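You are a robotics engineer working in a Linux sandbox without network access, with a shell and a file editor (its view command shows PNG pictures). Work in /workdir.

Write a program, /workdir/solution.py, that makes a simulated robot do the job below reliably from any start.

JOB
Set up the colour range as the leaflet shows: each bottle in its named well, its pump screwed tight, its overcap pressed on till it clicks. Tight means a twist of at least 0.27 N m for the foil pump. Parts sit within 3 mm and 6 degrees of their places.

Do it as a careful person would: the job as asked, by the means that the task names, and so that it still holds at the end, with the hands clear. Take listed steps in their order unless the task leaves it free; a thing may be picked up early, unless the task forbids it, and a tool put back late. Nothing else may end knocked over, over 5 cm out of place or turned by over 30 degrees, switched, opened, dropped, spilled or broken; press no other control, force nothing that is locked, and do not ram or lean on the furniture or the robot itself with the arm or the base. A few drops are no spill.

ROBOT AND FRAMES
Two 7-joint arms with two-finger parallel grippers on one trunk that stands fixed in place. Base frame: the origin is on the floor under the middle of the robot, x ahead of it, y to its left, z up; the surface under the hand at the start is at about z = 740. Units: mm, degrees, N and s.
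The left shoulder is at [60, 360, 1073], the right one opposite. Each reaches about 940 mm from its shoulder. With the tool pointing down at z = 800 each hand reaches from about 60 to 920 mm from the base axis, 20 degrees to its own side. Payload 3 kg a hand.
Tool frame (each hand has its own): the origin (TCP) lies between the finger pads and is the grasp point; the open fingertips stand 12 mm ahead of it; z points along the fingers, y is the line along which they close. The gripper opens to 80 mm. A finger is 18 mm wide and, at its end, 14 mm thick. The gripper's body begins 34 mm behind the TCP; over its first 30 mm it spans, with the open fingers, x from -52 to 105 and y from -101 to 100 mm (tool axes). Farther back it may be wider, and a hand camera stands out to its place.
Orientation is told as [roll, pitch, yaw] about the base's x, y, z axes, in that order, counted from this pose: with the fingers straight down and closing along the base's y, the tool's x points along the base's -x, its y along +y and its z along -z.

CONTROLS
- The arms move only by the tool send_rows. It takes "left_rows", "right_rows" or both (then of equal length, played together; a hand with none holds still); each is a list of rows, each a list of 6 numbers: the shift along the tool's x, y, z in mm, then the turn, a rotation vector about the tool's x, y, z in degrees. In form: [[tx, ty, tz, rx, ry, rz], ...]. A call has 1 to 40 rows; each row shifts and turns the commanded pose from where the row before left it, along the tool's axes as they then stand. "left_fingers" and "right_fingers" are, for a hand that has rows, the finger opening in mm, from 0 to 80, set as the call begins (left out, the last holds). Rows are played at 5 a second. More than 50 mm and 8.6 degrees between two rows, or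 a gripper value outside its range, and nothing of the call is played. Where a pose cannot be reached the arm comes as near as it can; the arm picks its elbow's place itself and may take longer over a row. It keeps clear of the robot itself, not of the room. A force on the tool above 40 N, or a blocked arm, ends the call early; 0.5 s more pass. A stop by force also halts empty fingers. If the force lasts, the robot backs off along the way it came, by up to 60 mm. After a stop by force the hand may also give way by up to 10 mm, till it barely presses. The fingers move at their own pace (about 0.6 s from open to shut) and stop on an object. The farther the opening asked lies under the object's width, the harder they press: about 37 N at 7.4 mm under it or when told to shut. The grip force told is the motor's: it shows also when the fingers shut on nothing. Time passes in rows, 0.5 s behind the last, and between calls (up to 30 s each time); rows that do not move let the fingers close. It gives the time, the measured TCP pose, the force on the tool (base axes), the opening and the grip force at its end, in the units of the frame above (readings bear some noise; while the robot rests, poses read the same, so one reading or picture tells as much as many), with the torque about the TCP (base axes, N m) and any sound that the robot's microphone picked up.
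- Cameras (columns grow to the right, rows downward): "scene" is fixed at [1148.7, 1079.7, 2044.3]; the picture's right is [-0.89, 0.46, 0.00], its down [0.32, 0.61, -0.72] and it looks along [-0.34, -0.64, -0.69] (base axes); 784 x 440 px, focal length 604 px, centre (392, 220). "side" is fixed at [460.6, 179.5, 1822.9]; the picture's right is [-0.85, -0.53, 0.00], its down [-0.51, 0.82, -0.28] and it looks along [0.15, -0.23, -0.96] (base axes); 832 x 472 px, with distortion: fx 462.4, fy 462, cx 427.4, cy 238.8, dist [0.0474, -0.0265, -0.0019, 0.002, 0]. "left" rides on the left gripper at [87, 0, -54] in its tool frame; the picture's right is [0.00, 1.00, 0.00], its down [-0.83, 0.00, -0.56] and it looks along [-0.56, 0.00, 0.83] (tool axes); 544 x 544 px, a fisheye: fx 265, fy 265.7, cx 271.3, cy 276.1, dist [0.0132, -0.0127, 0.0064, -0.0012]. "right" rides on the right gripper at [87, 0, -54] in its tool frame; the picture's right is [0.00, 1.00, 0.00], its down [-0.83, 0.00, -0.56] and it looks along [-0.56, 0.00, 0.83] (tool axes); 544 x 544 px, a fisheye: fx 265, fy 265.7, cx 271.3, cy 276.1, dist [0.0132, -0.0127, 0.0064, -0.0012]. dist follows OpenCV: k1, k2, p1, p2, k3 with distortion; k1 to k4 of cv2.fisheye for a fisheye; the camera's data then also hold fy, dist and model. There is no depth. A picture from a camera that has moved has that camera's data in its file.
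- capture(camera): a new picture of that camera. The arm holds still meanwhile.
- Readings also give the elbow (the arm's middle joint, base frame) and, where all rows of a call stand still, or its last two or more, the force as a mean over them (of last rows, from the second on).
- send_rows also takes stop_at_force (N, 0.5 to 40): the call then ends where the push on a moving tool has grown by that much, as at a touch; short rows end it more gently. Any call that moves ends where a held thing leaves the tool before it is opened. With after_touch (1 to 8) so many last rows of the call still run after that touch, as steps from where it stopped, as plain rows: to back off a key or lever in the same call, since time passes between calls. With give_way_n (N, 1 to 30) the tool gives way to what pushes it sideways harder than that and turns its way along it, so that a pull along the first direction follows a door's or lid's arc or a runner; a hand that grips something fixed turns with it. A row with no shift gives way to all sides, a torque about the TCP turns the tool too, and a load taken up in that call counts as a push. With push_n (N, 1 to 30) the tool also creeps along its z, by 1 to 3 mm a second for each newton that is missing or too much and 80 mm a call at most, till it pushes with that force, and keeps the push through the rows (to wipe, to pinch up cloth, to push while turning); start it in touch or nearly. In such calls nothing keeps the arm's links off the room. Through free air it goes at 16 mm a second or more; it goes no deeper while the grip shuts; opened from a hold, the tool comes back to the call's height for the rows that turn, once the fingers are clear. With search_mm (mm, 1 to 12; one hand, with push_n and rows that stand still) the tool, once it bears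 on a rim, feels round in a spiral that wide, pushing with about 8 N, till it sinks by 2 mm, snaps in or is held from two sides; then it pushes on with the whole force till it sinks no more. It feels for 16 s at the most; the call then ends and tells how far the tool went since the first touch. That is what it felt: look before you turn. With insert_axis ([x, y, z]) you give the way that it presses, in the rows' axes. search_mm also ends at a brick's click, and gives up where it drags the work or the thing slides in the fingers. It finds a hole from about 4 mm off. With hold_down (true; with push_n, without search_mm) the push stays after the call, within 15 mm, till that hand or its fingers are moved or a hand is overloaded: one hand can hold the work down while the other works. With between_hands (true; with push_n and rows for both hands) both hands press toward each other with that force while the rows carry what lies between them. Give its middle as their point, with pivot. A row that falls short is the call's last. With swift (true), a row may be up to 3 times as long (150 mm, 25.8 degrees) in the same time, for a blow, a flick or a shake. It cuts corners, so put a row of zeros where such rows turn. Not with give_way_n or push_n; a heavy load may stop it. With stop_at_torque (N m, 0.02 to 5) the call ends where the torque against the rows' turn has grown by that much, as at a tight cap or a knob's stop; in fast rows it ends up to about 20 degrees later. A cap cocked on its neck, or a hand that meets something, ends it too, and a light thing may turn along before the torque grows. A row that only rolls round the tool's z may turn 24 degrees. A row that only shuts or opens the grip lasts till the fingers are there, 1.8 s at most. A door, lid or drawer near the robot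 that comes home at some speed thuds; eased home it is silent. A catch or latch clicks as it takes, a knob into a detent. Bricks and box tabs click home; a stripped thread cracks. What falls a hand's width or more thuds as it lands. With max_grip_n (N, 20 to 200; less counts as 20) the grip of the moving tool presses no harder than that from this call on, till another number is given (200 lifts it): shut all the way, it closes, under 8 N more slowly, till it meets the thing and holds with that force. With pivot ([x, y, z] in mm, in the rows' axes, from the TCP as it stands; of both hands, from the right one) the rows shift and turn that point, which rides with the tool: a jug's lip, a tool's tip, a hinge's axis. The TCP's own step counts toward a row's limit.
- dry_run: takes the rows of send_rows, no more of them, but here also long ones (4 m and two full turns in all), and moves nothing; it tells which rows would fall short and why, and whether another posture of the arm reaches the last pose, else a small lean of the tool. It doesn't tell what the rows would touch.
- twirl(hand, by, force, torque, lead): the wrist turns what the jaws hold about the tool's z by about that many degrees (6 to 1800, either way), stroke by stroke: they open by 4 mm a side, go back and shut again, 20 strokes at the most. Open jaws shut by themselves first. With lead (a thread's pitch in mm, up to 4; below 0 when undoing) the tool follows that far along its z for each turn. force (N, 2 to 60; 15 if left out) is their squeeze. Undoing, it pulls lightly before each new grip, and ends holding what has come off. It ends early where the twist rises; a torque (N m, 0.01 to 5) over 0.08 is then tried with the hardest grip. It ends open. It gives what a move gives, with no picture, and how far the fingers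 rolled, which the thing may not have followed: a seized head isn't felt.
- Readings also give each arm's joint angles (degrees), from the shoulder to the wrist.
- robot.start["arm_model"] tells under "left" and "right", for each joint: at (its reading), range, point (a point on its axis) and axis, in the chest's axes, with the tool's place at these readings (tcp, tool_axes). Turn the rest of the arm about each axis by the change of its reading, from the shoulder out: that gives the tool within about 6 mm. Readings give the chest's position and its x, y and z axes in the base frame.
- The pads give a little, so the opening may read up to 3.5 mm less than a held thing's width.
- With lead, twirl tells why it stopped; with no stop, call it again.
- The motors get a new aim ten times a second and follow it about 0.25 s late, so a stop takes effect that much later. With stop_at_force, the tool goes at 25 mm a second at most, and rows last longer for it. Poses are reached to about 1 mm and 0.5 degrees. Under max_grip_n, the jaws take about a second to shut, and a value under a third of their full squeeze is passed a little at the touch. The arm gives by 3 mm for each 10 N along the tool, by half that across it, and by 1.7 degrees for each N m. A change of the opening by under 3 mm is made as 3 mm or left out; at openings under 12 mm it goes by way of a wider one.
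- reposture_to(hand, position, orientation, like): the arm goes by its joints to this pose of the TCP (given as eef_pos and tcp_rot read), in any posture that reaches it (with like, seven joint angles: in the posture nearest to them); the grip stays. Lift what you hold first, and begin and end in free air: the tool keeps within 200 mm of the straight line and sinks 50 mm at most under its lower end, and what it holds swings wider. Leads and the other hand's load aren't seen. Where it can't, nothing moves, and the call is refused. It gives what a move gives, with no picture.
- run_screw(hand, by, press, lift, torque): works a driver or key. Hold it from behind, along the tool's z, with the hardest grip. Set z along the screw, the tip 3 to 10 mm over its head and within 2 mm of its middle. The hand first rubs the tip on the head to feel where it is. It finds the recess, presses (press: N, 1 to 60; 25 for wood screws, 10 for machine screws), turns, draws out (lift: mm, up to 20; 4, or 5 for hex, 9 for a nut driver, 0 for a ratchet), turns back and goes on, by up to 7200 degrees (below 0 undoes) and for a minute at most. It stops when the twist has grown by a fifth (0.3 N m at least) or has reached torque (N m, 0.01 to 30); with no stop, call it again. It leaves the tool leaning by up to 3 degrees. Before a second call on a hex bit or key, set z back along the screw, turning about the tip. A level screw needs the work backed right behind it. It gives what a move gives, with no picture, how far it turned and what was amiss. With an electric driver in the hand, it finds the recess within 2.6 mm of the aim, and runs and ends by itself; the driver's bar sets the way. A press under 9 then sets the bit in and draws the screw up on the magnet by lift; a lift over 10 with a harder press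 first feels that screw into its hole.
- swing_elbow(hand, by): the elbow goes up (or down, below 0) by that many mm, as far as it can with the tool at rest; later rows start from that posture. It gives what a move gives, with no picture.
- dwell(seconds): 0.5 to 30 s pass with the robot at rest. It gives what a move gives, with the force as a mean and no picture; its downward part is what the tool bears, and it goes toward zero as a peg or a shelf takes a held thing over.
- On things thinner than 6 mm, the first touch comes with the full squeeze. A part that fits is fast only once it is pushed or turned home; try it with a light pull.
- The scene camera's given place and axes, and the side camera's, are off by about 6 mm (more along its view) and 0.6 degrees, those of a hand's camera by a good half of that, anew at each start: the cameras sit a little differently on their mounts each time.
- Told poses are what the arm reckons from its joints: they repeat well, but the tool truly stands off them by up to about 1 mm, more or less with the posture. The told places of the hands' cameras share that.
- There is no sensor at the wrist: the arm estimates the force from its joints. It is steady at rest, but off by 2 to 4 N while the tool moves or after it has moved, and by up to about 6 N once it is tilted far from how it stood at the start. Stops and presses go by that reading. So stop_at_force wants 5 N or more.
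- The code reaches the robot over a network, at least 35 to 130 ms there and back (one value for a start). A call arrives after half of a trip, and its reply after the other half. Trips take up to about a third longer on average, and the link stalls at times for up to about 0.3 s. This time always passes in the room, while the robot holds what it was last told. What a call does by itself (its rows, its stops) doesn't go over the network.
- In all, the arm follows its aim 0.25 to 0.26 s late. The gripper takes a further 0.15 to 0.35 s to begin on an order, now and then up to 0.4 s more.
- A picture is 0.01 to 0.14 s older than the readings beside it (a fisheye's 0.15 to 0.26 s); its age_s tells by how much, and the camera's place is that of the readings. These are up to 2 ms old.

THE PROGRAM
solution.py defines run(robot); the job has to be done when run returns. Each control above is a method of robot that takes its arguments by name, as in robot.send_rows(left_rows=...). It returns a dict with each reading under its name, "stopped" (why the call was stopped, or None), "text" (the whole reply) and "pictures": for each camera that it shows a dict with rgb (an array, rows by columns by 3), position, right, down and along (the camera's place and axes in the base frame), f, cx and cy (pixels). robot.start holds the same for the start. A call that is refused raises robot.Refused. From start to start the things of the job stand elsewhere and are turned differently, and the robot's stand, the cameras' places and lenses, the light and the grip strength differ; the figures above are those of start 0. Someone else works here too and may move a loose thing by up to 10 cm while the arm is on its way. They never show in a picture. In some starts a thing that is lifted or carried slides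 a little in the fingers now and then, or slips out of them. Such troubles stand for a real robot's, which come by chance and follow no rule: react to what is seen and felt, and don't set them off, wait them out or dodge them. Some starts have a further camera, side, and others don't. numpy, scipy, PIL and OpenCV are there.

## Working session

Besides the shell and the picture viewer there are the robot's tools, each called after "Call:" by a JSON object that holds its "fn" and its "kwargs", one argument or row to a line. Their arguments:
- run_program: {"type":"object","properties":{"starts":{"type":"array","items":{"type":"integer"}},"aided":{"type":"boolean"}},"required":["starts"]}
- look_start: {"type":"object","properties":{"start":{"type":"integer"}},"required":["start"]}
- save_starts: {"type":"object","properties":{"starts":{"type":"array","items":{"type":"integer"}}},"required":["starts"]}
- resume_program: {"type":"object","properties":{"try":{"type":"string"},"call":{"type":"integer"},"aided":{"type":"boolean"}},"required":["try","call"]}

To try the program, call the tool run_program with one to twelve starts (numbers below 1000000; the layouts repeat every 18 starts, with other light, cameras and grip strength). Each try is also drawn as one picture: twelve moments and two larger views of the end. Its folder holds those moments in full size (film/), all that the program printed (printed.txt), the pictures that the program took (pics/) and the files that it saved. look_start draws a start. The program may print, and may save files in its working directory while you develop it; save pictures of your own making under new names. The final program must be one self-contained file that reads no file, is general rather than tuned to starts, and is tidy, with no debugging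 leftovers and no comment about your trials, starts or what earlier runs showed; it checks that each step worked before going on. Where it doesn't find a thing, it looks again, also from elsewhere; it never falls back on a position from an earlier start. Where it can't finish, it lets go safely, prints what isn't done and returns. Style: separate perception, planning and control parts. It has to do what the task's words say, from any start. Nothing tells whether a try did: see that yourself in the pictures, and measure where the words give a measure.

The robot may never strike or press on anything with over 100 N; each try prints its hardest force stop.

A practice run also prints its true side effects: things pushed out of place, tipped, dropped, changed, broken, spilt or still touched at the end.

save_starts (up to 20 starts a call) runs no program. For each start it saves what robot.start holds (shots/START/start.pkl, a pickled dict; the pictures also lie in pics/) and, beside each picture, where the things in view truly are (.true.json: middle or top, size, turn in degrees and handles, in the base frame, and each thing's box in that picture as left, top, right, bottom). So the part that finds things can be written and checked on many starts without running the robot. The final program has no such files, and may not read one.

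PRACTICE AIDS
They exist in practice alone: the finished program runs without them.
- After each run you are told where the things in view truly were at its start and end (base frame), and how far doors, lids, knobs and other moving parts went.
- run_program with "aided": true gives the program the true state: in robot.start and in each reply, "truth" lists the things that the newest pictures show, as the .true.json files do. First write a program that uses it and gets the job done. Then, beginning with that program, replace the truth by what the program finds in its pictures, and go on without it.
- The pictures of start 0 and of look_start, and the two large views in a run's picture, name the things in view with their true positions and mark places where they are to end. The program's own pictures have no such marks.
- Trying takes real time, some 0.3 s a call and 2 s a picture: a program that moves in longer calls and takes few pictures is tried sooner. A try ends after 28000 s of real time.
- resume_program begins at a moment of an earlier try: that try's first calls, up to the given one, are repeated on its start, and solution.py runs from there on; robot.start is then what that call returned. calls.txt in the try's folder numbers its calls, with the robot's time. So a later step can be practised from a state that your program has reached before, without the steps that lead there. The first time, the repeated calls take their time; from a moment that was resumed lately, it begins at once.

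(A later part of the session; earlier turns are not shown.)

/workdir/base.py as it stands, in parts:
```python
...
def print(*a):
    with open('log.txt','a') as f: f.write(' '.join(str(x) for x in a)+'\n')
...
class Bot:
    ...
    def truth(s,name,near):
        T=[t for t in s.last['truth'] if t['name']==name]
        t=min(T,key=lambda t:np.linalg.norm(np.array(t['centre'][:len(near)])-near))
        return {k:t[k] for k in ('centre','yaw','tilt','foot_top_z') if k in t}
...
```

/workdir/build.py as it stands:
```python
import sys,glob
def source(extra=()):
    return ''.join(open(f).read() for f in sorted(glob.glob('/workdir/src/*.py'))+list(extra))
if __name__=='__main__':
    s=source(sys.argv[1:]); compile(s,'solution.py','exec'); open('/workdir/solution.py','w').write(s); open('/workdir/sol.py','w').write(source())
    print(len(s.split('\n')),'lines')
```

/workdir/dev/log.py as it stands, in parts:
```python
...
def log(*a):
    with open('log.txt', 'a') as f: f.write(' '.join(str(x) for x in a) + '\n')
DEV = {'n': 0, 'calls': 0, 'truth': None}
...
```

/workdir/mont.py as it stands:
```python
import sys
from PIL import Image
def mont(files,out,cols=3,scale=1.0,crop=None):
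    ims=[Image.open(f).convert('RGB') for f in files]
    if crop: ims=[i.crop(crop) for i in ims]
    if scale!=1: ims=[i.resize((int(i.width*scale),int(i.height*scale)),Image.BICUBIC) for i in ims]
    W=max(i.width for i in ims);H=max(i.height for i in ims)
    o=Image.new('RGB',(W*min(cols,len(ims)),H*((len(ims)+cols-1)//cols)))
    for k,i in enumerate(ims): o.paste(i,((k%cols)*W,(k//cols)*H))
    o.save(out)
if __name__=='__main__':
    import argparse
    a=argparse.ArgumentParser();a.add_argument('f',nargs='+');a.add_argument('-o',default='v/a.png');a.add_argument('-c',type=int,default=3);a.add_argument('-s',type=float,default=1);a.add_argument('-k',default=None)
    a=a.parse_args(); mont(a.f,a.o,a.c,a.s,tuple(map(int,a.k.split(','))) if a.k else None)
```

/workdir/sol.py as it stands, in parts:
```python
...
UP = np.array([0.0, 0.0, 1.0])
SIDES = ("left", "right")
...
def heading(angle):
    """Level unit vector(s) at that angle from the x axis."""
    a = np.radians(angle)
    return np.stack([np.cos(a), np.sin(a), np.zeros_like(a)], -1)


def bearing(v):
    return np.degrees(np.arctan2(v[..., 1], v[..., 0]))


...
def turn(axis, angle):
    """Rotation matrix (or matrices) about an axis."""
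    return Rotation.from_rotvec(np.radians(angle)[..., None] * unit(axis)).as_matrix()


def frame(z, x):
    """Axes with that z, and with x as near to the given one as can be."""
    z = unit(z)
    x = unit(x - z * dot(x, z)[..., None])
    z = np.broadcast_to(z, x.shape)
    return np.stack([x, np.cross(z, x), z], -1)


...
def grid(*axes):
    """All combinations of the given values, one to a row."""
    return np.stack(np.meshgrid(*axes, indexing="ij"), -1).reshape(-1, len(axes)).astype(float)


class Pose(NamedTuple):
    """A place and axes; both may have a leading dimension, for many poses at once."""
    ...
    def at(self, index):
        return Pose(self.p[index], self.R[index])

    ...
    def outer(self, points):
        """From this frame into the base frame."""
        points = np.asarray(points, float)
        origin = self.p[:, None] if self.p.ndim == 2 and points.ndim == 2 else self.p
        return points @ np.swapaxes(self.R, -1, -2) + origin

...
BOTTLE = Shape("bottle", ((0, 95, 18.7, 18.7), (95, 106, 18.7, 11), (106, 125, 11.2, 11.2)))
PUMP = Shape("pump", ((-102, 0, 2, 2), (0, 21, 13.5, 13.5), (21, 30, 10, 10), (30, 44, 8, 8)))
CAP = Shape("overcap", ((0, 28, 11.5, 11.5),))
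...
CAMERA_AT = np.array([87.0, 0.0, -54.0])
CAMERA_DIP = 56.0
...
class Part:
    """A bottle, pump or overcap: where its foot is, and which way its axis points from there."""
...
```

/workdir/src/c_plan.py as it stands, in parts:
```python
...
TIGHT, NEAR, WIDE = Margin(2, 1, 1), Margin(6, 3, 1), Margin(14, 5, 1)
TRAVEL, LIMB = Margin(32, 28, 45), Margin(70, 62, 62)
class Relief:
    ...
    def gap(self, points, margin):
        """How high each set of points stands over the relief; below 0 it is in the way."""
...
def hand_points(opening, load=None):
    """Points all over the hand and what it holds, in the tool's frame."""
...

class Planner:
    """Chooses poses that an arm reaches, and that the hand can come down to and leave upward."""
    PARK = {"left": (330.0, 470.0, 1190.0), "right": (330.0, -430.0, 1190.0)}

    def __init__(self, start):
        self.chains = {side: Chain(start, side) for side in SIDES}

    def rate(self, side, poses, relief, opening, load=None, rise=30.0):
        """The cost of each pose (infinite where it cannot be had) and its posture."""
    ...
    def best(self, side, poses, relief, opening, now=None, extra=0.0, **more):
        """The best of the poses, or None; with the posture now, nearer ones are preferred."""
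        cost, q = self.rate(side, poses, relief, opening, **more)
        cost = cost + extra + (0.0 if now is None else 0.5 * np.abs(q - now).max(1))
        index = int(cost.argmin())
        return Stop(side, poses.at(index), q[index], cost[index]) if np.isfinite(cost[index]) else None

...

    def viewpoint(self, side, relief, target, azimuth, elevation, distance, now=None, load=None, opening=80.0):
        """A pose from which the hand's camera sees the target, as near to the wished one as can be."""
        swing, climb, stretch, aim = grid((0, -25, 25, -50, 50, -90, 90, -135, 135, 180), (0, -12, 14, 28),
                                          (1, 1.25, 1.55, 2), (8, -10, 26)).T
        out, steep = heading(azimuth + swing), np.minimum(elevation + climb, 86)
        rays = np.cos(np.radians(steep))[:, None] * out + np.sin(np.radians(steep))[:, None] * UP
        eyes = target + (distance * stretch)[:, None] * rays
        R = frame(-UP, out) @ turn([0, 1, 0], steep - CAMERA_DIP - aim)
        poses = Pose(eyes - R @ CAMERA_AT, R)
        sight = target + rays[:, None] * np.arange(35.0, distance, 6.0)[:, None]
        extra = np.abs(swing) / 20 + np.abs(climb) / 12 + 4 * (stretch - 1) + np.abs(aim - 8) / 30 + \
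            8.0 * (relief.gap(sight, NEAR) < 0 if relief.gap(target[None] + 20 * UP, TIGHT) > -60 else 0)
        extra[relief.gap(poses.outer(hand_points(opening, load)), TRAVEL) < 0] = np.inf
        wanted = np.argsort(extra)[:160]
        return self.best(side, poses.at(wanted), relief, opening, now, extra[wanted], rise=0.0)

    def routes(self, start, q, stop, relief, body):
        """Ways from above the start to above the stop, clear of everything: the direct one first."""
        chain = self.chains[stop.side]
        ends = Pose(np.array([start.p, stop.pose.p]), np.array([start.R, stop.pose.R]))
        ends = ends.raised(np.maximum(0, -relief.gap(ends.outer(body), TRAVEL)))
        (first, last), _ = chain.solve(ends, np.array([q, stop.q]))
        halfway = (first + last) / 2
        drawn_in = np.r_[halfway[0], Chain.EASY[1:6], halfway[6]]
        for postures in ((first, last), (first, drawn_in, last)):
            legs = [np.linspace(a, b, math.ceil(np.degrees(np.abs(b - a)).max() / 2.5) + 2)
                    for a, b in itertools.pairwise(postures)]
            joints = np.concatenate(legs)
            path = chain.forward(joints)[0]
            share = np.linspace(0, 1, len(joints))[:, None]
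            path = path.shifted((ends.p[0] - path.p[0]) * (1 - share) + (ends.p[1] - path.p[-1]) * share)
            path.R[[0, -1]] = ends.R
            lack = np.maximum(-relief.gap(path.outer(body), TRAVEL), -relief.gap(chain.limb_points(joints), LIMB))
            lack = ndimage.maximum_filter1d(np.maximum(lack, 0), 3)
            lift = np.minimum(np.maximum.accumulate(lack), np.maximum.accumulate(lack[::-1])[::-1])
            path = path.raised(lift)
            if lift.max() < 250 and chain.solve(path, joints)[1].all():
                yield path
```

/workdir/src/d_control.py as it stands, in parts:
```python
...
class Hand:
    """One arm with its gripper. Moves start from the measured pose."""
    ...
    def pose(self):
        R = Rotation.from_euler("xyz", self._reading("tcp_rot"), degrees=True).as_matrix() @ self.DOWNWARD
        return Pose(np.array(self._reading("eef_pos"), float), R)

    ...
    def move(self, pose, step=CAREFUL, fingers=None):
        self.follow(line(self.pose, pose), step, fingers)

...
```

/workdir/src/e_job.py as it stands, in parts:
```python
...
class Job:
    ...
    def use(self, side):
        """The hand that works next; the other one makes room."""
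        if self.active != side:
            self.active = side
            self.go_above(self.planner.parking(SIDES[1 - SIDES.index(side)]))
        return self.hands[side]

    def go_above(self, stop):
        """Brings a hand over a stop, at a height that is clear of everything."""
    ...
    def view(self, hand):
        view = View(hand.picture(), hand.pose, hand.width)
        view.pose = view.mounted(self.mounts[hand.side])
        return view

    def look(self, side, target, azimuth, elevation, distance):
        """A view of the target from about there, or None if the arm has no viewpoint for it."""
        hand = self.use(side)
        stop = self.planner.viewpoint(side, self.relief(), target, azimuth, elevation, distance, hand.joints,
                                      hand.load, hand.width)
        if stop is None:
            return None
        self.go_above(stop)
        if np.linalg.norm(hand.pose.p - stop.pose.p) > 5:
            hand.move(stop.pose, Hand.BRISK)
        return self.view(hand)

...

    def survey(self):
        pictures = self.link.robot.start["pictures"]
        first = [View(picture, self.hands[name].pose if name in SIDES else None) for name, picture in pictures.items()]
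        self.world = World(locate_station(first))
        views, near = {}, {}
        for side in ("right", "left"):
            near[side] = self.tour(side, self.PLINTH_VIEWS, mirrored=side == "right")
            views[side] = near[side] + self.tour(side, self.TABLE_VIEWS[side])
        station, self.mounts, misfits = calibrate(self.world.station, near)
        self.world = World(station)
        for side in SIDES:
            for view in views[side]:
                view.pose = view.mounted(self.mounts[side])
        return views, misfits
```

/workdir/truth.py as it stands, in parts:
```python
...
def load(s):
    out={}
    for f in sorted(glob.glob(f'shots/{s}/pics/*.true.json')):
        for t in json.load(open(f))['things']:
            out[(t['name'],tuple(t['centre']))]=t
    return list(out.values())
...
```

```bash
cd /workdir && grep -v "pic\|dwell" runs/018_start0/log.txt | cut -c1-200 | sed 's/ F .*//' ; python mont.py runs/018_start0/v0*.png -c 5 -s 0.6
```

```text
  1 l 12  t 3.9 p [330.0, 470.2, 1189.5] r [ 0. -0.  0.] q [  1. -52. -15. 143. -12.  88.  -8.]
  2 r 10  t 6.6 p [691.7, -27.7, 1015.7] r [-0. -2. -0.] q [20. 32. 11. 82. -8. 65. 32.]
  5 r 10  t 10.6 p [733.7, -124.9, 973.1] r [ 0. -9. 70.] q [ -1.  34.  24.  90.  -7.  53. -49.]
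  8 r 10  t 14.8 p [778.6, -37.7, 973.8] r [ 0. -9. -0.] q [22. 46.  5. 66. -9. 60. 29.]
  11 r 9  t 18.6 p [730.4, 0.8, 968.3] r [  0.  -6. -60.] q [33. 46. -5. 65. -2. 69. 90.]
  14 r 11  t 23.0 p [592.2, -127.6, 954.6] r [-0. -6. 20.] q [ 15.  12.   9. 124.  -4.  39.   6.]
  17 r 7  t 26.4 p [608.9, -328.6, 1014.8] r [ 0. -9. -0.] q [  4.   0.  -1. 130.  -1.  41.   4.]
  20 r 8  t 30.1 p [647.0, -87.2, 970.2] r [ 0. 11.  0.] q [17. 29.  8. 91.  1. 70. 24.]
  23 r 18  t 35.6 p [329.3, -430.1, 1189.2] r [ 0. -0. -0.] q [ -1. -53.  -9. 145.  -7.  88.  -6.]
  24 l 23  t 41.0 p [689.8, -29.9, 1015.8] r [ 0. -2.  0.] q [26. 38.  8. 72. -6. 69. 35.]
  27 l 10  t 45.0 p [733.5, 68.9, 973.2] r [  0. -10. -70.] q [  5.  37.  22.  85.  -7.  54. -44.]
  30 l 10  t 49.0 p [779.9, -17.7, 974.0] r [ 0. -9.  0.] q [27. 54.  3. 51. -8. 67. 31.]
  33 l 5  t 52.1 p [711.9, -39.9, 967.7] r [ 0. -6. 35.] q [34. 45. -2. 67. -4. 66. 70.]
  36 l 8  t 55.7 p [600.6, 68.5, 985.5] r [  0. -24. -20.] q [ 23.  10.   5. 129. -13.  18.  19.]
  39 l 6  t 58.9 p [756.5, 67.2, 1077.9] r [ -0. -24. -10.] q [ 21.  26.   3.  89. -10.  42.  19.]
  42 l 6  t 62.1 p [629.7, 131.9, 969.0] r [0. 6. 0.] q [ 17.  20.   4. 106.   1.  60.  21.]
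  45 l 8  t 65.7 p [628.7, 371.8, 969.4] r [-0.  6. -0.] q [  2.  13.  -4. 116.   1.  57.  -2.]
  48 l 11  t 69.9 p [698.1, 423.6, 993.4] r [  0. -12. -80.] q [-14.  20.   6. 104.  12.  56. -95.]
  51 l 11  t 74.3 p [769.8, 471.9, 969.2] r [-0.  6.  0.] q [ -2.  41. -10.  73.   6.  73. -12.]
  54 l 6  t 77.5 p [873.0, 351.8, 1006.6] r [  0. -14.   0.] q [ 5. 48. -8. 60.  6. 59. -2.]
  57 l 7  t 81.0 p [833.6, 153.2, 997.4] r [  0. -11.   0.] q [21. 47. -9. 61.  4. 62. 14.]
  60 l 10  t 85.0 p [671.9, 163.2, 955.7] r [ 0.  9. 70.] q [ 30.  24. -16. 103.  18.  55.  75.]
station [755.2 -29.5 776.3] 0.09837861047384609 {'right': [-0.25, 2.97, -2.34, -0.11, -0.11, 0.05], 'left': [-0.09, 4.45, 0.5, 0.16, 0.29, -0.38]} [0.17, 0.22, 0.2, 0.38, 0.21, 0.2, 0.33, 0.23, 0.24, 
```

View /workdir/v/a.png

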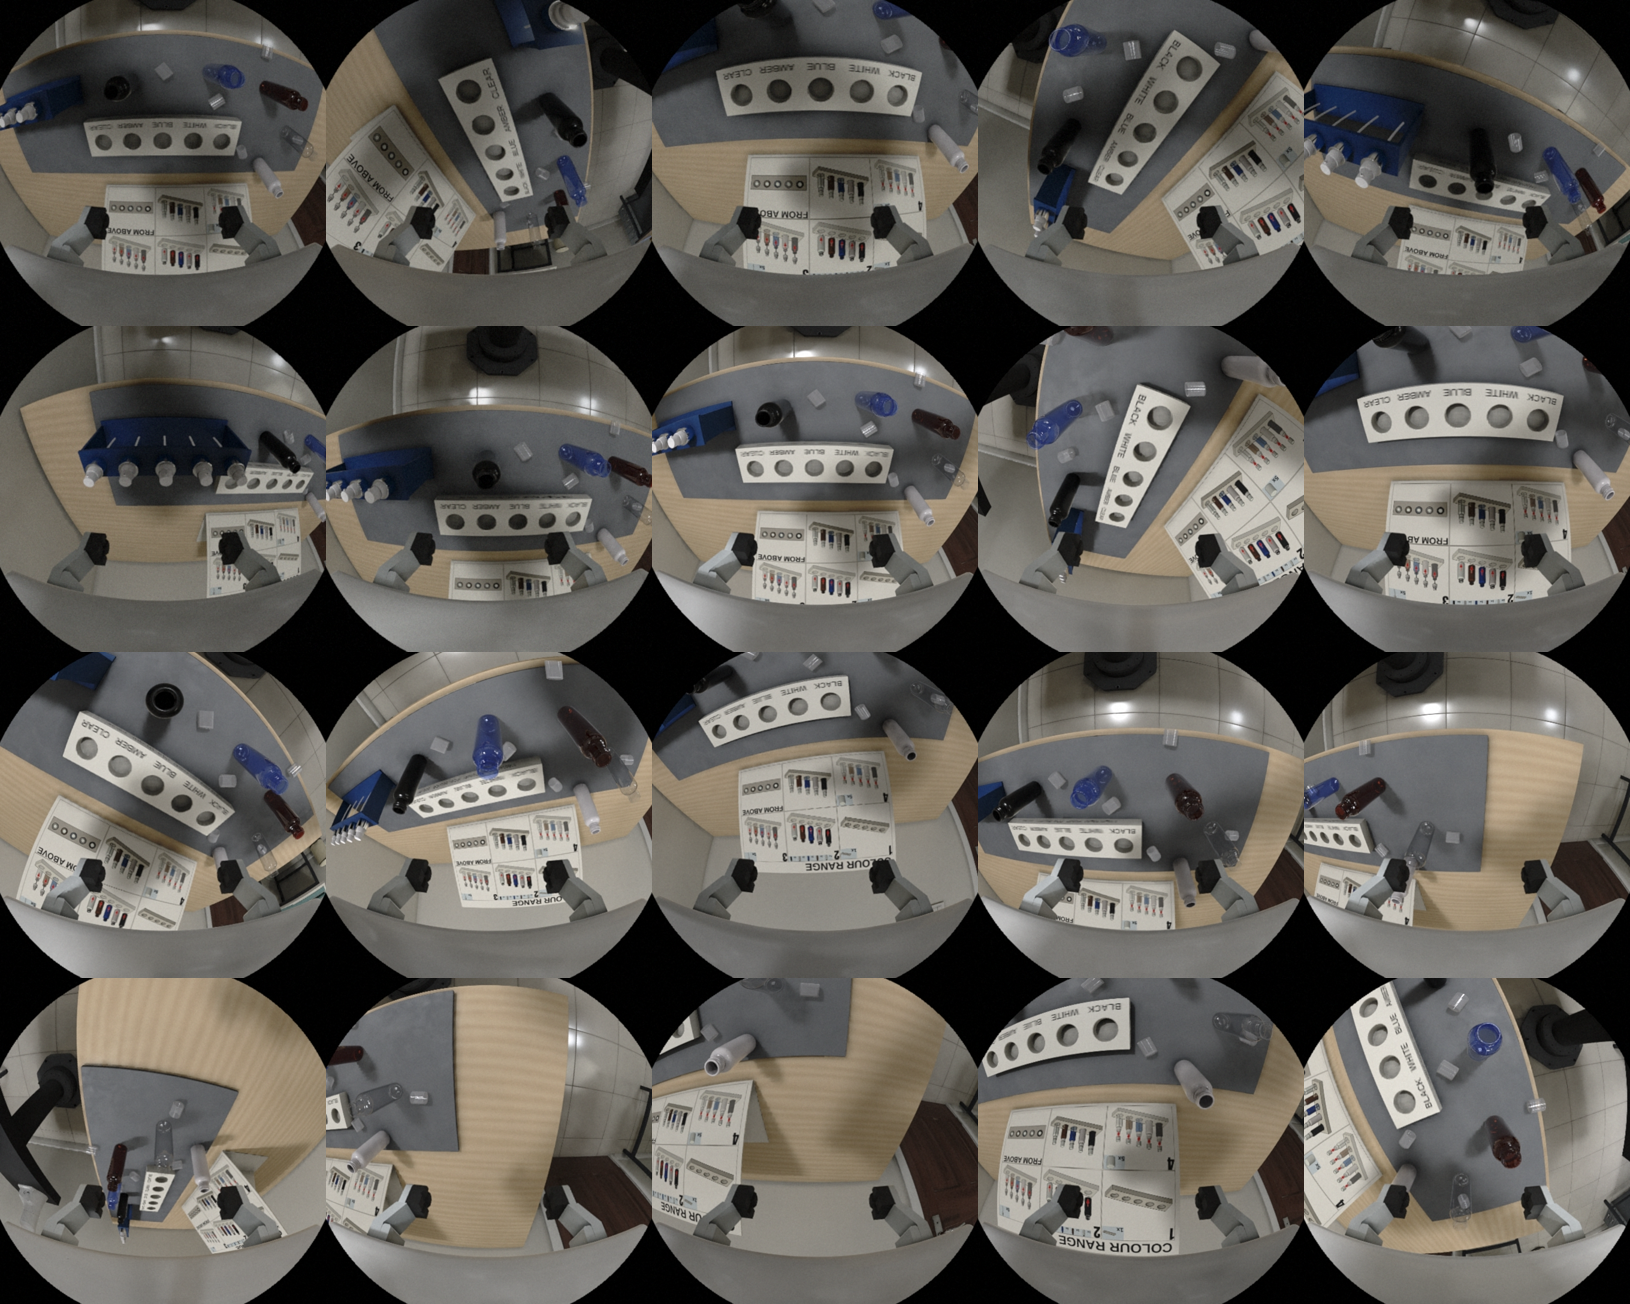

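```bash
cd /workdir && python - <<'E'
s=open('src/c_plan.py').read()
a=s.index('    def viewpoint'); b=s.index('    def routes')
s=s[:a]+'''    def viewpoint(self, side, relief, blinds, wish, now, load, opening):
        """A pose for the hand's camera as near to the wished one as can be, with none of the blinds in sight."""
        swing, climb, stretch, aim = grid((0, -25, 25, -50, 50, -90, 90, -135, 135, 180), (0, -12, 14, 28),
                                          (1, 1.25, 1.55, 2), (8, -10, 26)).T
        out, steep = heading(wish.azimuth + swing), np.minimum(wish.elevation + climb, 86)
        rays = np.cos(np.radians(steep))[:, None] * out + np.sin(np.radians(steep))[:, None] * UP
        eyes = wish.target + (wish.distance * stretch)[:, None] * rays
        R = frame(-UP, out) @ turn([0, 1, 0], steep - CAMERA_DIP - aim)
        poses = Pose(eyes - R @ CAMERA_AT, R)
        sight = wish.target + rays[:, None] * np.arange(25.0, 300.0, 6.0)[:, None]
        extra = np.abs(swing) / 20 + np.abs(climb) / 12 + 4 * (stretch - 1) + np.abs(aim - 8) / 30 + \\
            4.0 * (blinds.gap(sight, NEAR) < 0) + 3.0 * (blinds.gap(sight, WIDE) < 0)
        extra[relief.gap(poses.outer(hand_points(opening, load)), TRAVEL) < 0] = np.inf
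        wanted = np.argsort(extra)[:200]
        return self.best(side, poses.at(wanted), relief, opening, now, extra[wanted], rise=0.0)

'''+s[b:]
s=s.replace('''class Planner:''','''class Wish(NamedTuple):
    """A point to look at, and where the camera should be as seen from it."""
    target: np.ndarray
    azimuth: float
    elevation: float
    distance: float


class Planner:''')
open('src/c_plan.py','w').write(s)
s=open('src/e_job.py').read()
a=s.index('    def look('); b=s.index('    def survey')
s=s[:a]+'''    def look(self, wish, sides=SIDES, subject=None):
        """A view from about the wished place, by the hand that can best take it; None if none can."""
        relief, blinds = self.relief(), self.relief(without=[subject])
        stops = [self.planner.viewpoint(hand.side, relief, blinds, wish, hand.joints, hand.load, hand.width)
                 for hand in map(self.hands.get, sides)]
        stop = min(filter(None, stops), key=lambda stop: stop.cost + 4 * (stop.side != self.active), default=None)
        if stop is None:
            return None
        hand = self.use(stop.side)
        self.go_above(stop)
        if np.linalg.norm(hand.pose.p - stop.pose.p) > 5:
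            hand.move(stop.pose, Hand.BRISK)
        return self.view(hand)

    def tour(self, side, wishes, mirrored=False):
        station, sign = self.world.station, -1 if mirrored else 1
        views = [self.look(Wish(station.outer(np.array(target) * [1, sign, 1]),
                                bearing(station.R[:, 0]) + sign * azimuth, elevation, distance), [side])
                 for target, azimuth, elevation, distance in wishes]
        return [view for view in views if view]

'''+s[b:]
open('src/e_job.py','w').write(s)
E
cat > dev/survey.py <<'E'
def truth_parts(T):
    out = []
    for t in T:
        shape = {'display bottle': BOTTLE, 'foil pump': PUMP, 'pump overcap': CAP}.get(t['name'])
        if shape is None: continue
        c = np.array(t['centre'], float); axis = UP.copy() if t['tilt'] < 45 else -heading(t['yaw'])
        out.append(Part(shape, c - axis * (36 - 72 if shape is PUMP else shape.top / 2), axis))
    return out
def run(robot):
    job = Job(robot); DEV['job'] = job
    try:
        DEV['tag'] = 'survey'
        views, misfits = job.survey()
        log('station', job.world.station.p, bearing(job.world.station.R[:, 0]), {k: v.round(2).tolist() for k, v in job.mounts.items()}, np.round(misfits, 2).tolist())
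        T = pickle.loads(TRUTH)[LAYOUT(robot)]
        pickle.dump({'station': tuple(job.world.station), 'mounts': job.mounts, 'truth': T}, open('cal.pkl', 'wb'))
        job.world.loose = truth_parts(T); job.world.surveyed = True
        rng = np.random.default_rng(int(robot.start['left_eef_pos'][0]))
        for i, part in enumerate(job.world.loose):
            if part.shape is CAP:
                for k in (0, 180):
                    DEV['tag'] = ('cap', i); job.look(Wish(part.middle, bearing(part.axis) + k + rng.uniform(-20, 20), 48, 170), subject=part)
            elif part.shape is BOTTLE and (part.lying or i == 4):
                for k in (150, 240):
                    DEV['tag'] = ('bottle', i); job.look(Wish(part.middle, k, 55, 220), subject=part)
    except Exception:
        log(traceback.format_exc()); print('failed')
def LAYOUT(robot):
    c = [t['centre'] for t in robot.start['truth'] if t['name'] == 'display bottle']
    return max(range(18), key=lambda s: sum(min(np.linalg.norm(np.array(t['centre']) - x) for t in pickle.loads(TRUTH)[s]) < 4 for x in c))
E
python - <<'E'
import json,pickle
T=[[{k:t[k] for k in('name','centre','yaw','tilt')} for t in json.load(open(f'/workdir/sv/{s}/truth.json')) if 'tilt' in t] for s in range(18)]
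print([len(t) for t in T])
open('/workdir/dev/tr.py','w').write('TRUTH='+repr(pickle.dumps(T))+'\n')
E
python build.py dev/log.py dev/tr.py dev/survey.py
```

```text
[15, 15, 15, 15, 15, 15, 15, 15, 15, 15, 15, 15, 15, 15, 15, 15, 15, 15]
928 lines
```

Call:
{"fn": "run_program", "kwargs": {
  "starts": [18,19,20,21,22,23,24,25,26],
  "aided": true
}}

```text
start 18: the program ran to its end; ended at 175 s after 134 calls; force stops 0; side effects: none; picture: runs/019_start18/film.png
truly, at the start (base frame, mm): display bottle middle [633.0, -92.0, 812.0], turned -48.0 degrees; display bottle middle [827.0, 231.0, 812.0], turned 168.0 degrees; display bottle middle [614.0, 64.0, 812.0], turned 41.0 degrees; display bottle middle [628.0, 195.0, 812.0], turned -173.0 degrees; display bottle middle [726.0, 289.0, 812.0], turned -144.0 degrees; foil pump middle [637.0, -226.0, 829.0], turned -90.0 degrees; pump overcap middle [547.0, 181.0, 761.0], turned 178.0 degrees; foil pump middle [637.0, -276.0, 829.0], turned -90.0 degrees; pump overcap middle [671.0, 78.0, 761.0], turned -53.0 degrees; foil pump middle [637.0, -326.0, 829.0], turned -90.0 degrees; pump overcap middle [742.0, 345.0, 761.0], turned -96.0 degrees; foil pump middle [637.0, -376.0, 829.0], turned -90.0 degrees; pump overcap middle [616.0, -27.0, 761.0], turned -142.0 degrees; foil pump middle [637.0, -426.0, 829.0], turned -90.0 degrees; pump overcap middle [788.0, 163.0, 761.0], turned -150.0 degrees; second foil pump head middle [637.0, -276.0, 901.0], slid to -0.0 (shut 0.0, open 5.0)
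truly, at the end (base frame, mm): display bottle middle [633.0, -92.0, 812.0], turned -48.0 degrees; display bottle middle [827.0, 231.0, 812.0], turned 168.0 degrees; display bottle middle [614.0, 64.0, 812.0], turned 41.0 degrees; display bottle middle [628.0, 195.0, 812.0], turned -173.0 degrees; display bottle middle [726.0, 289.0, 812.0], turned -144.0 degrees; foil pump middle [637.0, -226.0, 829.0], turned -90.0 degrees; pump overcap middle [547.0, 181.0, 761.0], turned 178.0 degrees; foil pump middle [637.0, -276.0, 829.0], turned -90.0 degrees; pump overcap middle [671.0, 78.0, 761.0], turned -53.0 degrees; foil pump middle [637.0, -326.0, 829.0], turned -90.0 degrees; pump overcap middle [742.0, 345.0, 761.0], turned -96.0 degrees; foil pump middle [637.0, -376.0, 829.0], turned -90.0 degrees; pump overcap middle [616.0, -27.0, 761.0], turned -142.0 degrees; foil pump middle [637.0, -426.0, 829.0], turned -90.0 degrees; pump overcap middle [788.0, 163.0, 761.0], turned -150.0 degrees; display plinth middle [747.0, -30.0, 763.0], turned -90.0 degrees
truly, parts that move: second foil pump head slides from 0 (shut) to 5 (open) mm: -0 at the start, -0 to -0 on the way, -0 at the end; first foil pump head slides from 0 (shut) to 5 (open) mm: -0 at the start, -0 to -0 on the way, -0 at the end; third foil pump head slides from 0 (shut) to 5 (open) mm: -0 at the start, -0 to -0 on the way, -0 at the end; fifth foil pump head slides from 0 (shut) to 5 (open) mm: -0 at the start, -0 to -0 on the way, -0 at the end

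start 19: the program ran to its end; ended at 160 s after 133 calls; force stops 0; side effects: none; picture: runs/019_start19/film.png
truly, at the start (base frame, mm): display bottle middle [585.0, -57.0, 812.0], turned -92.0 degrees; display bottle middle [857.0, 203.0, 812.0], turned 53.0 degrees; display bottle middle [751.0, 91.0, 812.0], turned 45.0 degrees; display bottle middle [837.0, -73.0, 812.0], turned -94.0 degrees; display bottle middle [679.0, 384.0, 758.0], turned -179.0 degrees; foil pump middle [637.0, -326.0, 829.0], turned -90.0 degrees; pump overcap middle [643.0, 38.0, 761.0], turned -65.0 degrees; foil pump middle [637.0, -376.0, 829.0], turned -90.0 degrees; pump overcap middle [748.0, 207.0, 761.0], turned 130.0 degrees; foil pump middle [637.0, -426.0, 829.0], turned -90.0 degrees; pump overcap middle [565.0, 160.0, 761.0], turned -80.0 degrees; foil pump middle [637.0, -476.0, 829.0], turned -90.0 degrees; pump overcap middle [603.0, 343.0, 752.0], turned 111.0 degrees; foil pump middle [637.0, -526.0, 829.0], turned -90.0 degrees; pump overcap middle [825.0, 107.0, 761.0], turned -151.0 degrees; first foil pump head middle [637.0, -326.0, 901.0], slid to -0.0 (shut 0.0, open 5.0)
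truly, at the end (base frame, mm): display bottle middle [585.0, -57.0, 812.0], turned -92.0 degrees; display bottle middle [857.0, 203.0, 812.0], turned 53.0 degrees; display bottle middle [751.0, 91.0, 812.0], turned 45.0 degrees; display bottle middle [837.0, -73.0, 812.0], turned -94.0 degrees; display bottle middle [679.0, 384.0, 758.0], turned -179.0 degrees; foil pump middle [637.0, -326.0, 829.0], turned -90.0 degrees; foil pump middle [637.0, -376.0, 829.0], turned -90.0 degrees; pump overcap middle [748.0, 207.0, 761.0], turned 130.0 degrees; foil pump middle [637.0, -426.0, 829.0], turned -90.0 degrees; pump overcap middle [565.0, 160.0, 761.0], turned -80.0 degrees; foil pump middle [637.0, -476.0, 829.0], turned -90.0 degrees; pump overcap middle [603.0, 343.0, 752.0], turned 111.0 degrees; foil pump middle [637.0, -526.0, 829.0], turned -90.0 degrees; pump overcap middle [825.0, 107.0, 761.0], turned -151.0 degrees; display plinth middle [747.0, -130.0, 763.0], turned -90.0 degrees; kitting board middle [702.0, -130.0, 745.0], turned -90.0 degrees
truly, parts that move: first foil pump head slides from 0 (shut) to 5 (open) mm: -0 at the start, -0 to -0 on the way, -0 at the end; third foil pump head slides from 0 (shut) to 5 (open) mm: -0 at the start, -0 to -0 on the way, -0 at the end

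start 20: the program ran to its end; ended at 167 s after 132 calls; force stops 0; side effects: none; picture: runs/019_start20/film.png
truly, at the start (base frame, mm): display bottle middle [811.0, 209.0, 812.0], turned 36.0 degrees; display bottle middle [828.0, 396.0, 812.0], turned 151.0 degrees; display bottle middle [560.0, 67.0, 812.0], turned -59.0 degrees; display bottle middle [713.0, 300.0, 812.0], turned 48.0 degrees; display bottle middle [560.0, 400.0, 812.0], turned 62.0 degrees; foil pump middle [637.0, -226.0, 829.0], turned -90.0 degrees; pump overcap middle [635.0, 134.0, 761.0], turned -73.0 degrees; foil pump middle [637.0, -276.0, 829.0], turned -90.0 degrees; pump overcap middle [784.0, 269.0, 761.0], turned 94.0 degrees; foil pump middle [637.0, -326.0, 829.0], turned -90.0 degrees; pump overcap middle [825.0, 125.0, 761.0], turned 131.0 degrees; foil pump middle [637.0, -376.0, 829.0], turned -90.0 degrees; pump overcap middle [620.0, 235.0, 761.0], turned -5.0 degrees; foil pump middle [637.0, -426.0, 829.0], turned -90.0 degrees; pump overcap middle [547.0, 244.0, 761.0], turned 179.0 degrees; first foil pump head middle [637.0, -226.0, 901.0], slid to -0.0 (shut 0.0, open 5.0)
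truly, at the end (base frame, mm): display bottle middle [811.0, 209.0, 812.0], turned 36.0 degrees; display bottle middle [828.0, 396.0, 812.0], turned 151.0 degrees; display bottle middle [560.0, 67.0, 812.0], turned -59.0 degrees; display bottle middle [713.0, 300.0, 812.0], turned 48.0 degrees; display bottle middle [560.0, 400.0, 812.0], turned 62.0 degrees; foil pump middle [637.0, -226.0, 829.0], turned -90.0 degrees; pump overcap middle [635.0, 134.0, 761.0], turned -73.0 degrees; foil pump middle [637.0, -276.0, 829.0], turned -90.0 degrees; pump overcap middle [784.0, 269.0, 761.0], turned 94.0 degrees; foil pump middle [637.0, -326.0, 829.0], turned -90.0 degrees; pump overcap middle [825.0, 125.0, 761.0], turned 131.0 degrees; foil pump middle [637.0, -376.0, 829.0], turned -90.0 degrees; pump overcap middle [620.0, 235.0, 761.0], turned -5.0 degrees; foil pump middle [637.0, -426.0, 829.0], turned -90.0 degrees; pump overcap middle [547.0, 244.0, 761.0], turned 179.0 degrees; kitting board middle [702.0, -30.0, 745.0], turned -90.0 degrees
truly, parts that move: first foil pump head slides from 0 (shut) to 5 (open) mm: -0 at the start, -0 to -0 on the way, -0 at the end; third foil pump head slides from 0 (shut) to 5 (open) mm: -0 at the start, -0 to -0 on the way, -0 at the end; fifth foil pump head slides from 0 (shut) to 5 (open) mm: -0 at the start, -0 to -0 on the way, -0 at the end

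start 21: the program ran to its end; ended at 170 s after 132 calls; force stops 0; side effects: none; picture: runs/019_start21/film.png
truly, at the start (base frame, mm): display bottle middle [515.0, -237.0, 812.0], turned -166.0 degrees; display bottle middle [403.0, 243.0, 812.0], turned -48.0 degrees; display bottle middle [399.0, 117.0, 812.0], turned -131.0 degrees; display bottle middle [448.0, 41.0, 812.0], turned 9.0 degrees; display bottle middle [644.0, 299.0, 812.0], turned -171.0 degrees; foil pump middle [487.0, -326.0, 829.0], turned -90.0 degrees; pump overcap middle [599.0, 67.0, 761.0], turned -171.0 degrees; foil pump middle [487.0, -376.0, 829.0], turned -90.0 degrees; pump overcap middle [471.0, -81.0, 761.0], turned -130.0 degrees; foil pump middle [487.0, -426.0, 829.0], turned -90.0 degrees; pump overcap middle [518.0, -133.0, 761.0], turned 33.0 degrees; foil pump middle [487.0, -476.0, 829.0], turned -90.0 degrees; pump overcap middle [500.0, 111.0, 761.0], turned 137.0 degrees; foil pump middle [487.0, -526.0, 829.0], turned -90.0 degrees; pump overcap middle [425.0, -83.0, 761.0], turned -109.0 degrees; first foil pump head middle [487.0, -326.0, 901.0], slid to -0.0 (shut 0.0, open 5.0)
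truly, at the end (base frame, mm): display bottle middle [515.0, -237.0, 812.0], turned -166.0 degrees; display bottle middle [403.0, 243.0, 812.0], turned -48.0 degrees; display bottle middle [399.0, 117.0, 812.0], turned -131.0 degrees; display bottle middle [448.0, 41.0, 812.0], turned 9.0 degrees; display bottle middle [644.0, 299.0, 812.0], turned -171.0 degrees; foil pump middle [487.0, -326.0, 829.0], turned -90.0 degrees; pump overcap middle [599.0, 67.0, 761.0], turned -171.0 degrees; foil pump middle [487.0, -376.0, 829.0], turned -90.0 degrees; pump overcap middle [471.0, -81.0, 761.0], turned -130.0 degrees; foil pump middle [487.0, -426.0, 829.0], turned -90.0 degrees; pump overcap middle [518.0, -133.0, 761.0], turned 33.0 degrees; foil pump middle [487.0, -476.0, 829.0], turned -90.0 degrees; pump overcap middle [500.0, 111.0, 761.0], turned 137.0 degrees; foil pump middle [487.0, -526.0, 829.0], turned -90.0 degrees; pump overcap middle [425.0, -83.0, 761.0], turned -109.0 degrees; kitting board middle [552.0, -130.0, 745.0], turned -90.0 degrees
truly, parts that move: first foil pump head slides from 0 (shut) to 5 (open) mm: -0 at the start, -0 to -0 on the way, -0 at the end; third foil pump head slides from 0 (shut) to 5 (open) mm: -0 at the start, -0 to -0 on the way, -0 at the end

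start 22: the program ran to its end; ended at 163 s after 141 calls; force stops 0; side effects: none; picture: runs/019_start22/film.png
truly, at the start (base frame, mm): display bottle middle [525.0, 3.0, 812.0], turned 80.0 degrees; display bottle middle [564.0, 472.0, 758.0], turned 0.0 degrees; display bottle middle [492.0, 92.0, 812.0], turned -17.0 degrees; display bottle middle [566.0, 118.0, 812.0], turned -147.0 degrees; display bottle middle [457.0, 194.0, 812.0], turned 55.0 degrees; foil pump middle [537.0, -226.0, 829.0], turned -90.0 degrees; pump overcap middle [473.0, 283.0, 761.0], turned 167.0 degrees; foil pump middle [537.0, -276.0, 829.0], turned -90.0 degrees; pump overcap middle [654.0, 361.0, 761.0], turned -86.0 degrees; foil pump middle [537.0, -326.0, 829.0], turned -90.0 degrees; pump overcap middle [562.0, 54.0, 761.0], turned 102.0 degrees; foil pump middle [537.0, -376.0, 829.0], turned -90.0 degrees; pump overcap middle [606.0, 189.0, 761.0], turned 160.0 degrees; foil pump middle [537.0, -426.0, 829.0], turned -90.0 degrees; pump overcap middle [565.0, 369.0, 761.0], turned 7.0 degrees; first foil pump head middle [537.0, -226.0, 901.0], slid to -0.0 (shut 0.0, open 5.0)
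truly, at the end (base frame, mm): display bottle middle [525.0, 3.0, 812.0], turned 80.0 degrees; display bottle middle [564.0, 472.0, 758.0], turned 0.0 degrees; display bottle middle [492.0, 92.0, 812.0], turned -17.0 degrees; display bottle middle [566.0, 118.0, 812.0], turned -147.0 degrees; display bottle middle [457.0, 194.0, 812.0], turned 55.0 degrees; foil pump middle [537.0, -226.0, 829.0], turned -90.0 degrees; pump overcap middle [473.0, 283.0, 761.0], turned 167.0 degrees; foil pump middle [537.0, -276.0, 829.0], turned -90.0 degrees; pump overcap middle [654.0, 361.0, 761.0], turned -86.0 degrees; foil pump middle [537.0, -326.0, 829.0], turned -90.0 degrees; pump overcap middle [562.0, 54.0, 761.0], turned 102.0 degrees; foil pump middle [537.0, -376.0, 829.0], turned -90.0 degrees; pump overcap middle [606.0, 189.0, 761.0], turned 160.0 degrees; foil pump middle [537.0, -426.0, 829.0], turned -90.0 degrees; pump overcap middle [565.0, 369.0, 761.0], turned 7.0 degrees; fifth foil pump head middle [537.0, -426.0, 901.0], slid to -0.0 (shut 0.0, open 5.0)
truly, parts that move: first foil pump head slides from 0 (shut) to 5 (open) mm: -0 at the start, -0 to -0 on the way, -0 at the end; third foil pump head slides from 0 (shut) to 5 (open) mm: -0 at the start, -0 to -0 on the way, -0 at the end; fifth foil pump head slides from 0 (shut) to 5 (open) mm: -0 at the start, -0 to -0 on the way, -0 at the end

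start 23: the program ran to its end; ended at 175 s after 141 calls; force stops 0; side effects: none; picture: runs/019_start23/film.png
truly, at the start (base frame, mm): display bottle middle [539.0, -77.0, 812.0], turned -141.0 degrees; display bottle middle [712.0, 226.0, 812.0], turned 142.0 degrees; display bottle middle [593.0, 27.0, 812.0], turned -15.0 degrees; display bottle middle [875.0, 298.0, 758.0], turned 86.0 degrees; display bottle middle [710.0, 316.0, 812.0], turned 37.0 degrees; foil pump middle [587.0, -226.0, 829.0], turned -90.0 degrees; pump overcap middle [591.0, 365.0, 761.0], turned -131.0 degrees; foil pump middle [587.0, -276.0, 829.0], turned -90.0 degrees; pump overcap middle [506.0, 244.0, 761.0], turned 17.0 degrees; foil pump middle [587.0, -326.0, 829.0], turned -90.0 degrees; pump overcap middle [642.0, 246.0, 761.0], turned 82.0 degrees; foil pump middle [587.0, -376.0, 829.0], turned -90.0 degrees; pump overcap middle [508.0, 145.0, 761.0], turned 124.0 degrees; foil pump middle [587.0, -426.0, 829.0], turned -90.0 degrees; pump overcap middle [691.0, 402.0, 761.0], turned -140.0 degrees; first foil pump head middle [587.0, -226.0, 901.0], slid to -0.0 (shut 0.0, open 5.0)
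truly, at the end (base frame, mm): display bottle middle [539.0, -77.0, 812.0], turned -141.0 degrees; display bottle middle [712.0, 226.0, 812.0], turned 142.0 degrees; display bottle middle [593.0, 27.0, 812.0], turned -15.0 degrees; display bottle middle [875.0, 298.0, 758.0], turned 86.0 degrees; display bottle middle [710.0, 316.0, 812.0], turned 37.0 degrees; foil pump middle [587.0, -226.0, 829.0], turned -90.0 degrees; pump overcap middle [591.0, 365.0, 761.0], turned -131.0 degrees; foil pump middle [587.0, -276.0, 829.0], turned -90.0 degrees; pump overcap middle [506.0, 244.0, 761.0], turned 17.0 degrees; foil pump middle [587.0, -326.0, 829.0], turned -90.0 degrees; pump overcap middle [642.0, 246.0, 761.0], turned 82.0 degrees; foil pump middle [587.0, -376.0, 829.0], turned -90.0 degrees; pump overcap middle [508.0, 145.0, 761.0], turned 124.0 degrees; foil pump middle [587.0, -426.0, 829.0], turned -90.0 degrees; pump overcap middle [691.0, 402.0, 761.0], turned -140.0 degrees; fifth foil pump head middle [587.0, -426.0, 901.0], slid to -0.0 (shut 0.0, open 5.0)
truly, parts that move: first foil pump head slides from 0 (shut) to 5 (open) mm: -0 at the start, -0 to -0 on the way, -0 at the end; third foil pump head slides from 0 (shut) to 5 (open) mm: -0 at the start, -0 to -0 on the way, -0 at the end; fifth foil pump head slides from 0 (shut) to 5 (open) mm: -0 at the start, -0 to -0 on the way, -0 at the end

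start 24: the program ran to its end; ended at 160 s after 132 calls; force stops 0; side effects: none; picture: runs/019_start24/film.png
truly, at the start (base frame, mm): display bottle middle [808.0, 220.0, 812.0], turned -35.0 degrees; display bottle middle [511.0, 307.0, 812.0], turned -9.0 degrees; display bottle middle [688.0, 244.0, 812.0], turned -45.0 degrees; display bottle middle [569.0, 241.0, 812.0], turned 156.0 degrees; display bottle middle [790.0, 77.0, 812.0], turned -113.0 degrees; foil pump middle [587.0, -276.0, 829.0], turned -90.0 degrees; pump overcap middle [622.0, 272.0, 761.0], turned -156.0 degrees; foil pump middle [587.0, -326.0, 829.0], turned -90.0 degrees; pump overcap middle [514.0, 171.0, 761.0], turned -116.0 degrees; foil pump middle [587.0, -376.0, 829.0], turned -90.0 degrees; pump overcap middle [658.0, 182.0, 761.0], turned 151.0 degrees; foil pump middle [587.0, -426.0, 829.0], turned -90.0 degrees; pump overcap middle [588.0, -3.0, 761.0], turned 15.0 degrees; foil pump middle [587.0, -476.0, 829.0], turned -90.0 degrees; pump overcap middle [616.0, -94.0, 761.0], turned -163.0 degrees; first foil pump head middle [587.0, -276.0, 901.0], slid to -0.0 (shut 0.0, open 5.0)
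truly, at the end (base frame, mm): display bottle middle [808.0, 220.0, 812.0], turned -35.0 degrees; display bottle middle [511.0, 307.0, 812.0], turned -9.0 degrees; display bottle middle [688.0, 244.0, 812.0], turned -45.0 degrees; display bottle middle [569.0, 241.0, 812.0], turned 156.0 degrees; display bottle middle [790.0, 77.0, 812.0], turned -113.0 degrees; foil pump middle [587.0, -276.0, 829.0], turned -90.0 degrees; pump overcap middle [622.0, 272.0, 761.0], turned -156.0 degrees; foil pump middle [587.0, -326.0, 829.0], turned -90.0 degrees; pump overcap middle [514.0, 171.0, 761.0], turned -116.0 degrees; foil pump middle [587.0, -376.0, 829.0], turned -90.0 degrees; pump overcap middle [658.0, 182.0, 761.0], turned 151.0 degrees; foil pump middle [587.0, -426.0, 829.0], turned -90.0 degrees; pump overcap middle [588.0, -3.0, 761.0], turned 15.0 degrees; foil pump middle [587.0, -476.0, 829.0], turned -90.0 degrees; pump overcap middle [616.0, -94.0, 761.0], turned -163.0 degrees; kitting board middle [652.0, -80.0, 745.0], turned -90.0 degrees
truly, parts that move: first foil pump head slides from 0 (shut) to 5 (open) mm: -0 at the start, -0 to -0 on the way, -0 at the end; third foil pump head slides from 0 (shut) to 5 (open) mm: -0 at the start, -0 to -0 on the way, -0 at the end; fourth foil pump head slides from 0 (shut) to 5 (open) mm: -0 at the start, -0 to -0 on the way, -0 at the end

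start 25: the program ran to its end; ended at 158 s after 133 calls; force stops 0; side effects: none; picture: runs/019_start25/film.png
truly, at the start (base frame, mm): display bottle middle [478.0, 131.0, 812.0], turned -11.0 degrees; display bottle middle [699.0, 346.0, 812.0], turned -84.0 degrees; display bottle middle [504.0, 276.0, 812.0], turned 12.0 degrees; display bottle middle [481.0, 68.0, 812.0], turned -154.0 degrees; display bottle middle [547.0, 397.0, 812.0], turned 66.0 degrees; foil pump middle [487.0, -226.0, 829.0], turned -90.0 degrees; pump overcap middle [425.0, 87.0, 761.0], turned 25.0 degrees; foil pump middle [487.0, -276.0, 829.0], turned -90.0 degrees; pump overcap middle [691.0, 135.0, 761.0], turned -172.0 degrees; foil pump middle [487.0, -326.0, 829.0], turned -90.0 degrees; pump overcap middle [645.0, 197.0, 761.0], turned -85.0 degrees; foil pump middle [487.0, -376.0, 829.0], turned -90.0 degrees; pump overcap middle [447.0, 9.0, 761.0], turned -64.0 degrees; foil pump middle [487.0, -426.0, 829.0], turned -90.0 degrees; pump overcap middle [474.0, -117.0, 761.0], turned 27.0 degrees; first foil pump head middle [487.0, -226.0, 901.0], slid to -0.0 (shut 0.0, open 5.0)
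truly, at the end (base frame, mm): display bottle middle [478.0, 131.0, 812.0], turned -11.0 degrees; display bottle middle [699.0, 346.0, 812.0], turned -84.0 degrees; display bottle middle [504.0, 276.0, 812.0], turned 12.0 degrees; display bottle middle [481.0, 68.0, 812.0], turned -154.0 degrees; display bottle middle [547.0, 397.0, 812.0], turned 66.0 degrees; foil pump middle [487.0, -226.0, 829.0], turned -90.0 degrees; pump overcap middle [425.0, 87.0, 761.0], turned 25.0 degrees; foil pump middle [487.0, -276.0, 829.0], turned -90.0 degrees; pump overcap middle [691.0, 135.0, 761.0], turned -172.0 degrees; foil pump middle [487.0, -326.0, 829.0], turned -90.0 degrees; pump overcap middle [645.0, 197.0, 761.0], turned -85.0 degrees; foil pump middle [487.0, -376.0, 829.0], turned -90.0 degrees; pump overcap middle [447.0, 9.0, 761.0], turned -64.0 degrees; foil pump middle [487.0, -426.0, 829.0], turned -90.0 degrees; pump overcap middle [474.0, -117.0, 761.0], turned 27.0 degrees; first foil pump head middle [487.0, -226.0, 901.0], slid to -0.0 (shut 0.0, open 5.0)
truly, parts that move: first foil pump head slides from 0 (shut) to 5 (open) mm: -0 at the start, -0 to -0 on the way, -0 at the end; third foil pump head slides from 0 (shut) to 5 (open) mm: -0 at the start, -0 to -0 on the way, -0 at the end; fifth foil pump head slides from 0 (shut) to 5 (open) mm: -0 at the start, -0 to -0 on the way, -0 at the end

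start 26: the program ran to its end; ended at 178 s after 137 calls; force stops 0; side effects: none; picture: runs/019_start26/film.png
truly, at the start (base frame, mm): display bottle middle [460.0, 188.0, 812.0], turned -165.0 degrees; display bottle middle [689.0, 338.0, 812.0], turned 135.0 degrees; display bottle middle [669.0, 234.0, 812.0], turned -140.0 degrees; display bottle middle [451.0, 457.0, 812.0], turned 45.0 degrees; display bottle middle [500.0, 94.0, 812.0], turned 37.0 degrees; foil pump middle [487.0, -176.0, 829.0], turned -90.0 degrees; pump overcap middle [433.0, 264.0, 761.0], turned -161.0 degrees; foil pump middle [487.0, -226.0, 829.0], turned -90.0 degrees; pump overcap middle [589.0, 350.0, 761.0], turned -92.0 degrees; foil pump middle [487.0, -276.0, 829.0], turned -90.0 degrees; pump overcap middle [484.0, -3.0, 761.0], turned -74.0 degrees; foil pump middle [487.0, -326.0, 829.0], turned -90.0 degrees; pump overcap middle [681.0, 179.0, 761.0], turned -146.0 degrees; foil pump middle [487.0, -376.0, 829.0], turned -90.0 degrees; pump overcap middle [674.0, 15.0, 761.0], turned -168.0 degrees; first foil pump head middle [487.0, -176.0, 901.0], slid to -0.0 (shut 0.0, open 5.0)
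truly, at the end (base frame, mm): display bottle middle [460.0, 188.0, 812.0], turned -165.0 degrees; display bottle middle [689.0, 338.0, 812.0], turned 135.0 degrees; display bottle middle [669.0, 234.0, 812.0], turned -140.0 degrees; display bottle middle [451.0, 457.0, 812.0], turned 45.0 degrees; display bottle middle [500.0, 94.0, 812.0], turned 37.0 degrees; foil pump middle [487.0, -176.0, 829.0], turned -90.0 degrees; pump overcap middle [433.0, 264.0, 761.0], turned -161.0 degrees; foil pump middle [487.0, -226.0, 829.0], turned -90.0 degrees; pump overcap middle [589.0, 350.0, 761.0], turned -92.0 degrees; foil pump middle [487.0, -276.0, 829.0], turned -90.0 degrees; pump overcap middle [484.0, -3.0, 761.0], turned -74.0 degrees; foil pump middle [487.0, -326.0, 829.0], turned -90.0 degrees; pump overcap middle [681.0, 179.0, 761.0], turned -146.0 degrees; foil pump middle [487.0, -376.0, 829.0], turned -90.0 degrees; pump overcap middle [674.0, 15.0, 761.0], turned -168.0 degrees; display plinth middle [597.0, 20.0, 763.0], turned -90.0 degrees
truly, parts that move: first foil pump head slides from 0 (shut) to 5 (open) mm: -0 at the start, -0 to -0 on the way, -0 at the end; third foil pump head slides from 0 (shut) to 5 (open) mm: -0 at the start, -0 to -0 on the way, -0 at the end; fifth foil pump head slides from 0 (shut) to 5 (open) mm: -0 at the start, -0 to -0 on the way, -0 at the end
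```

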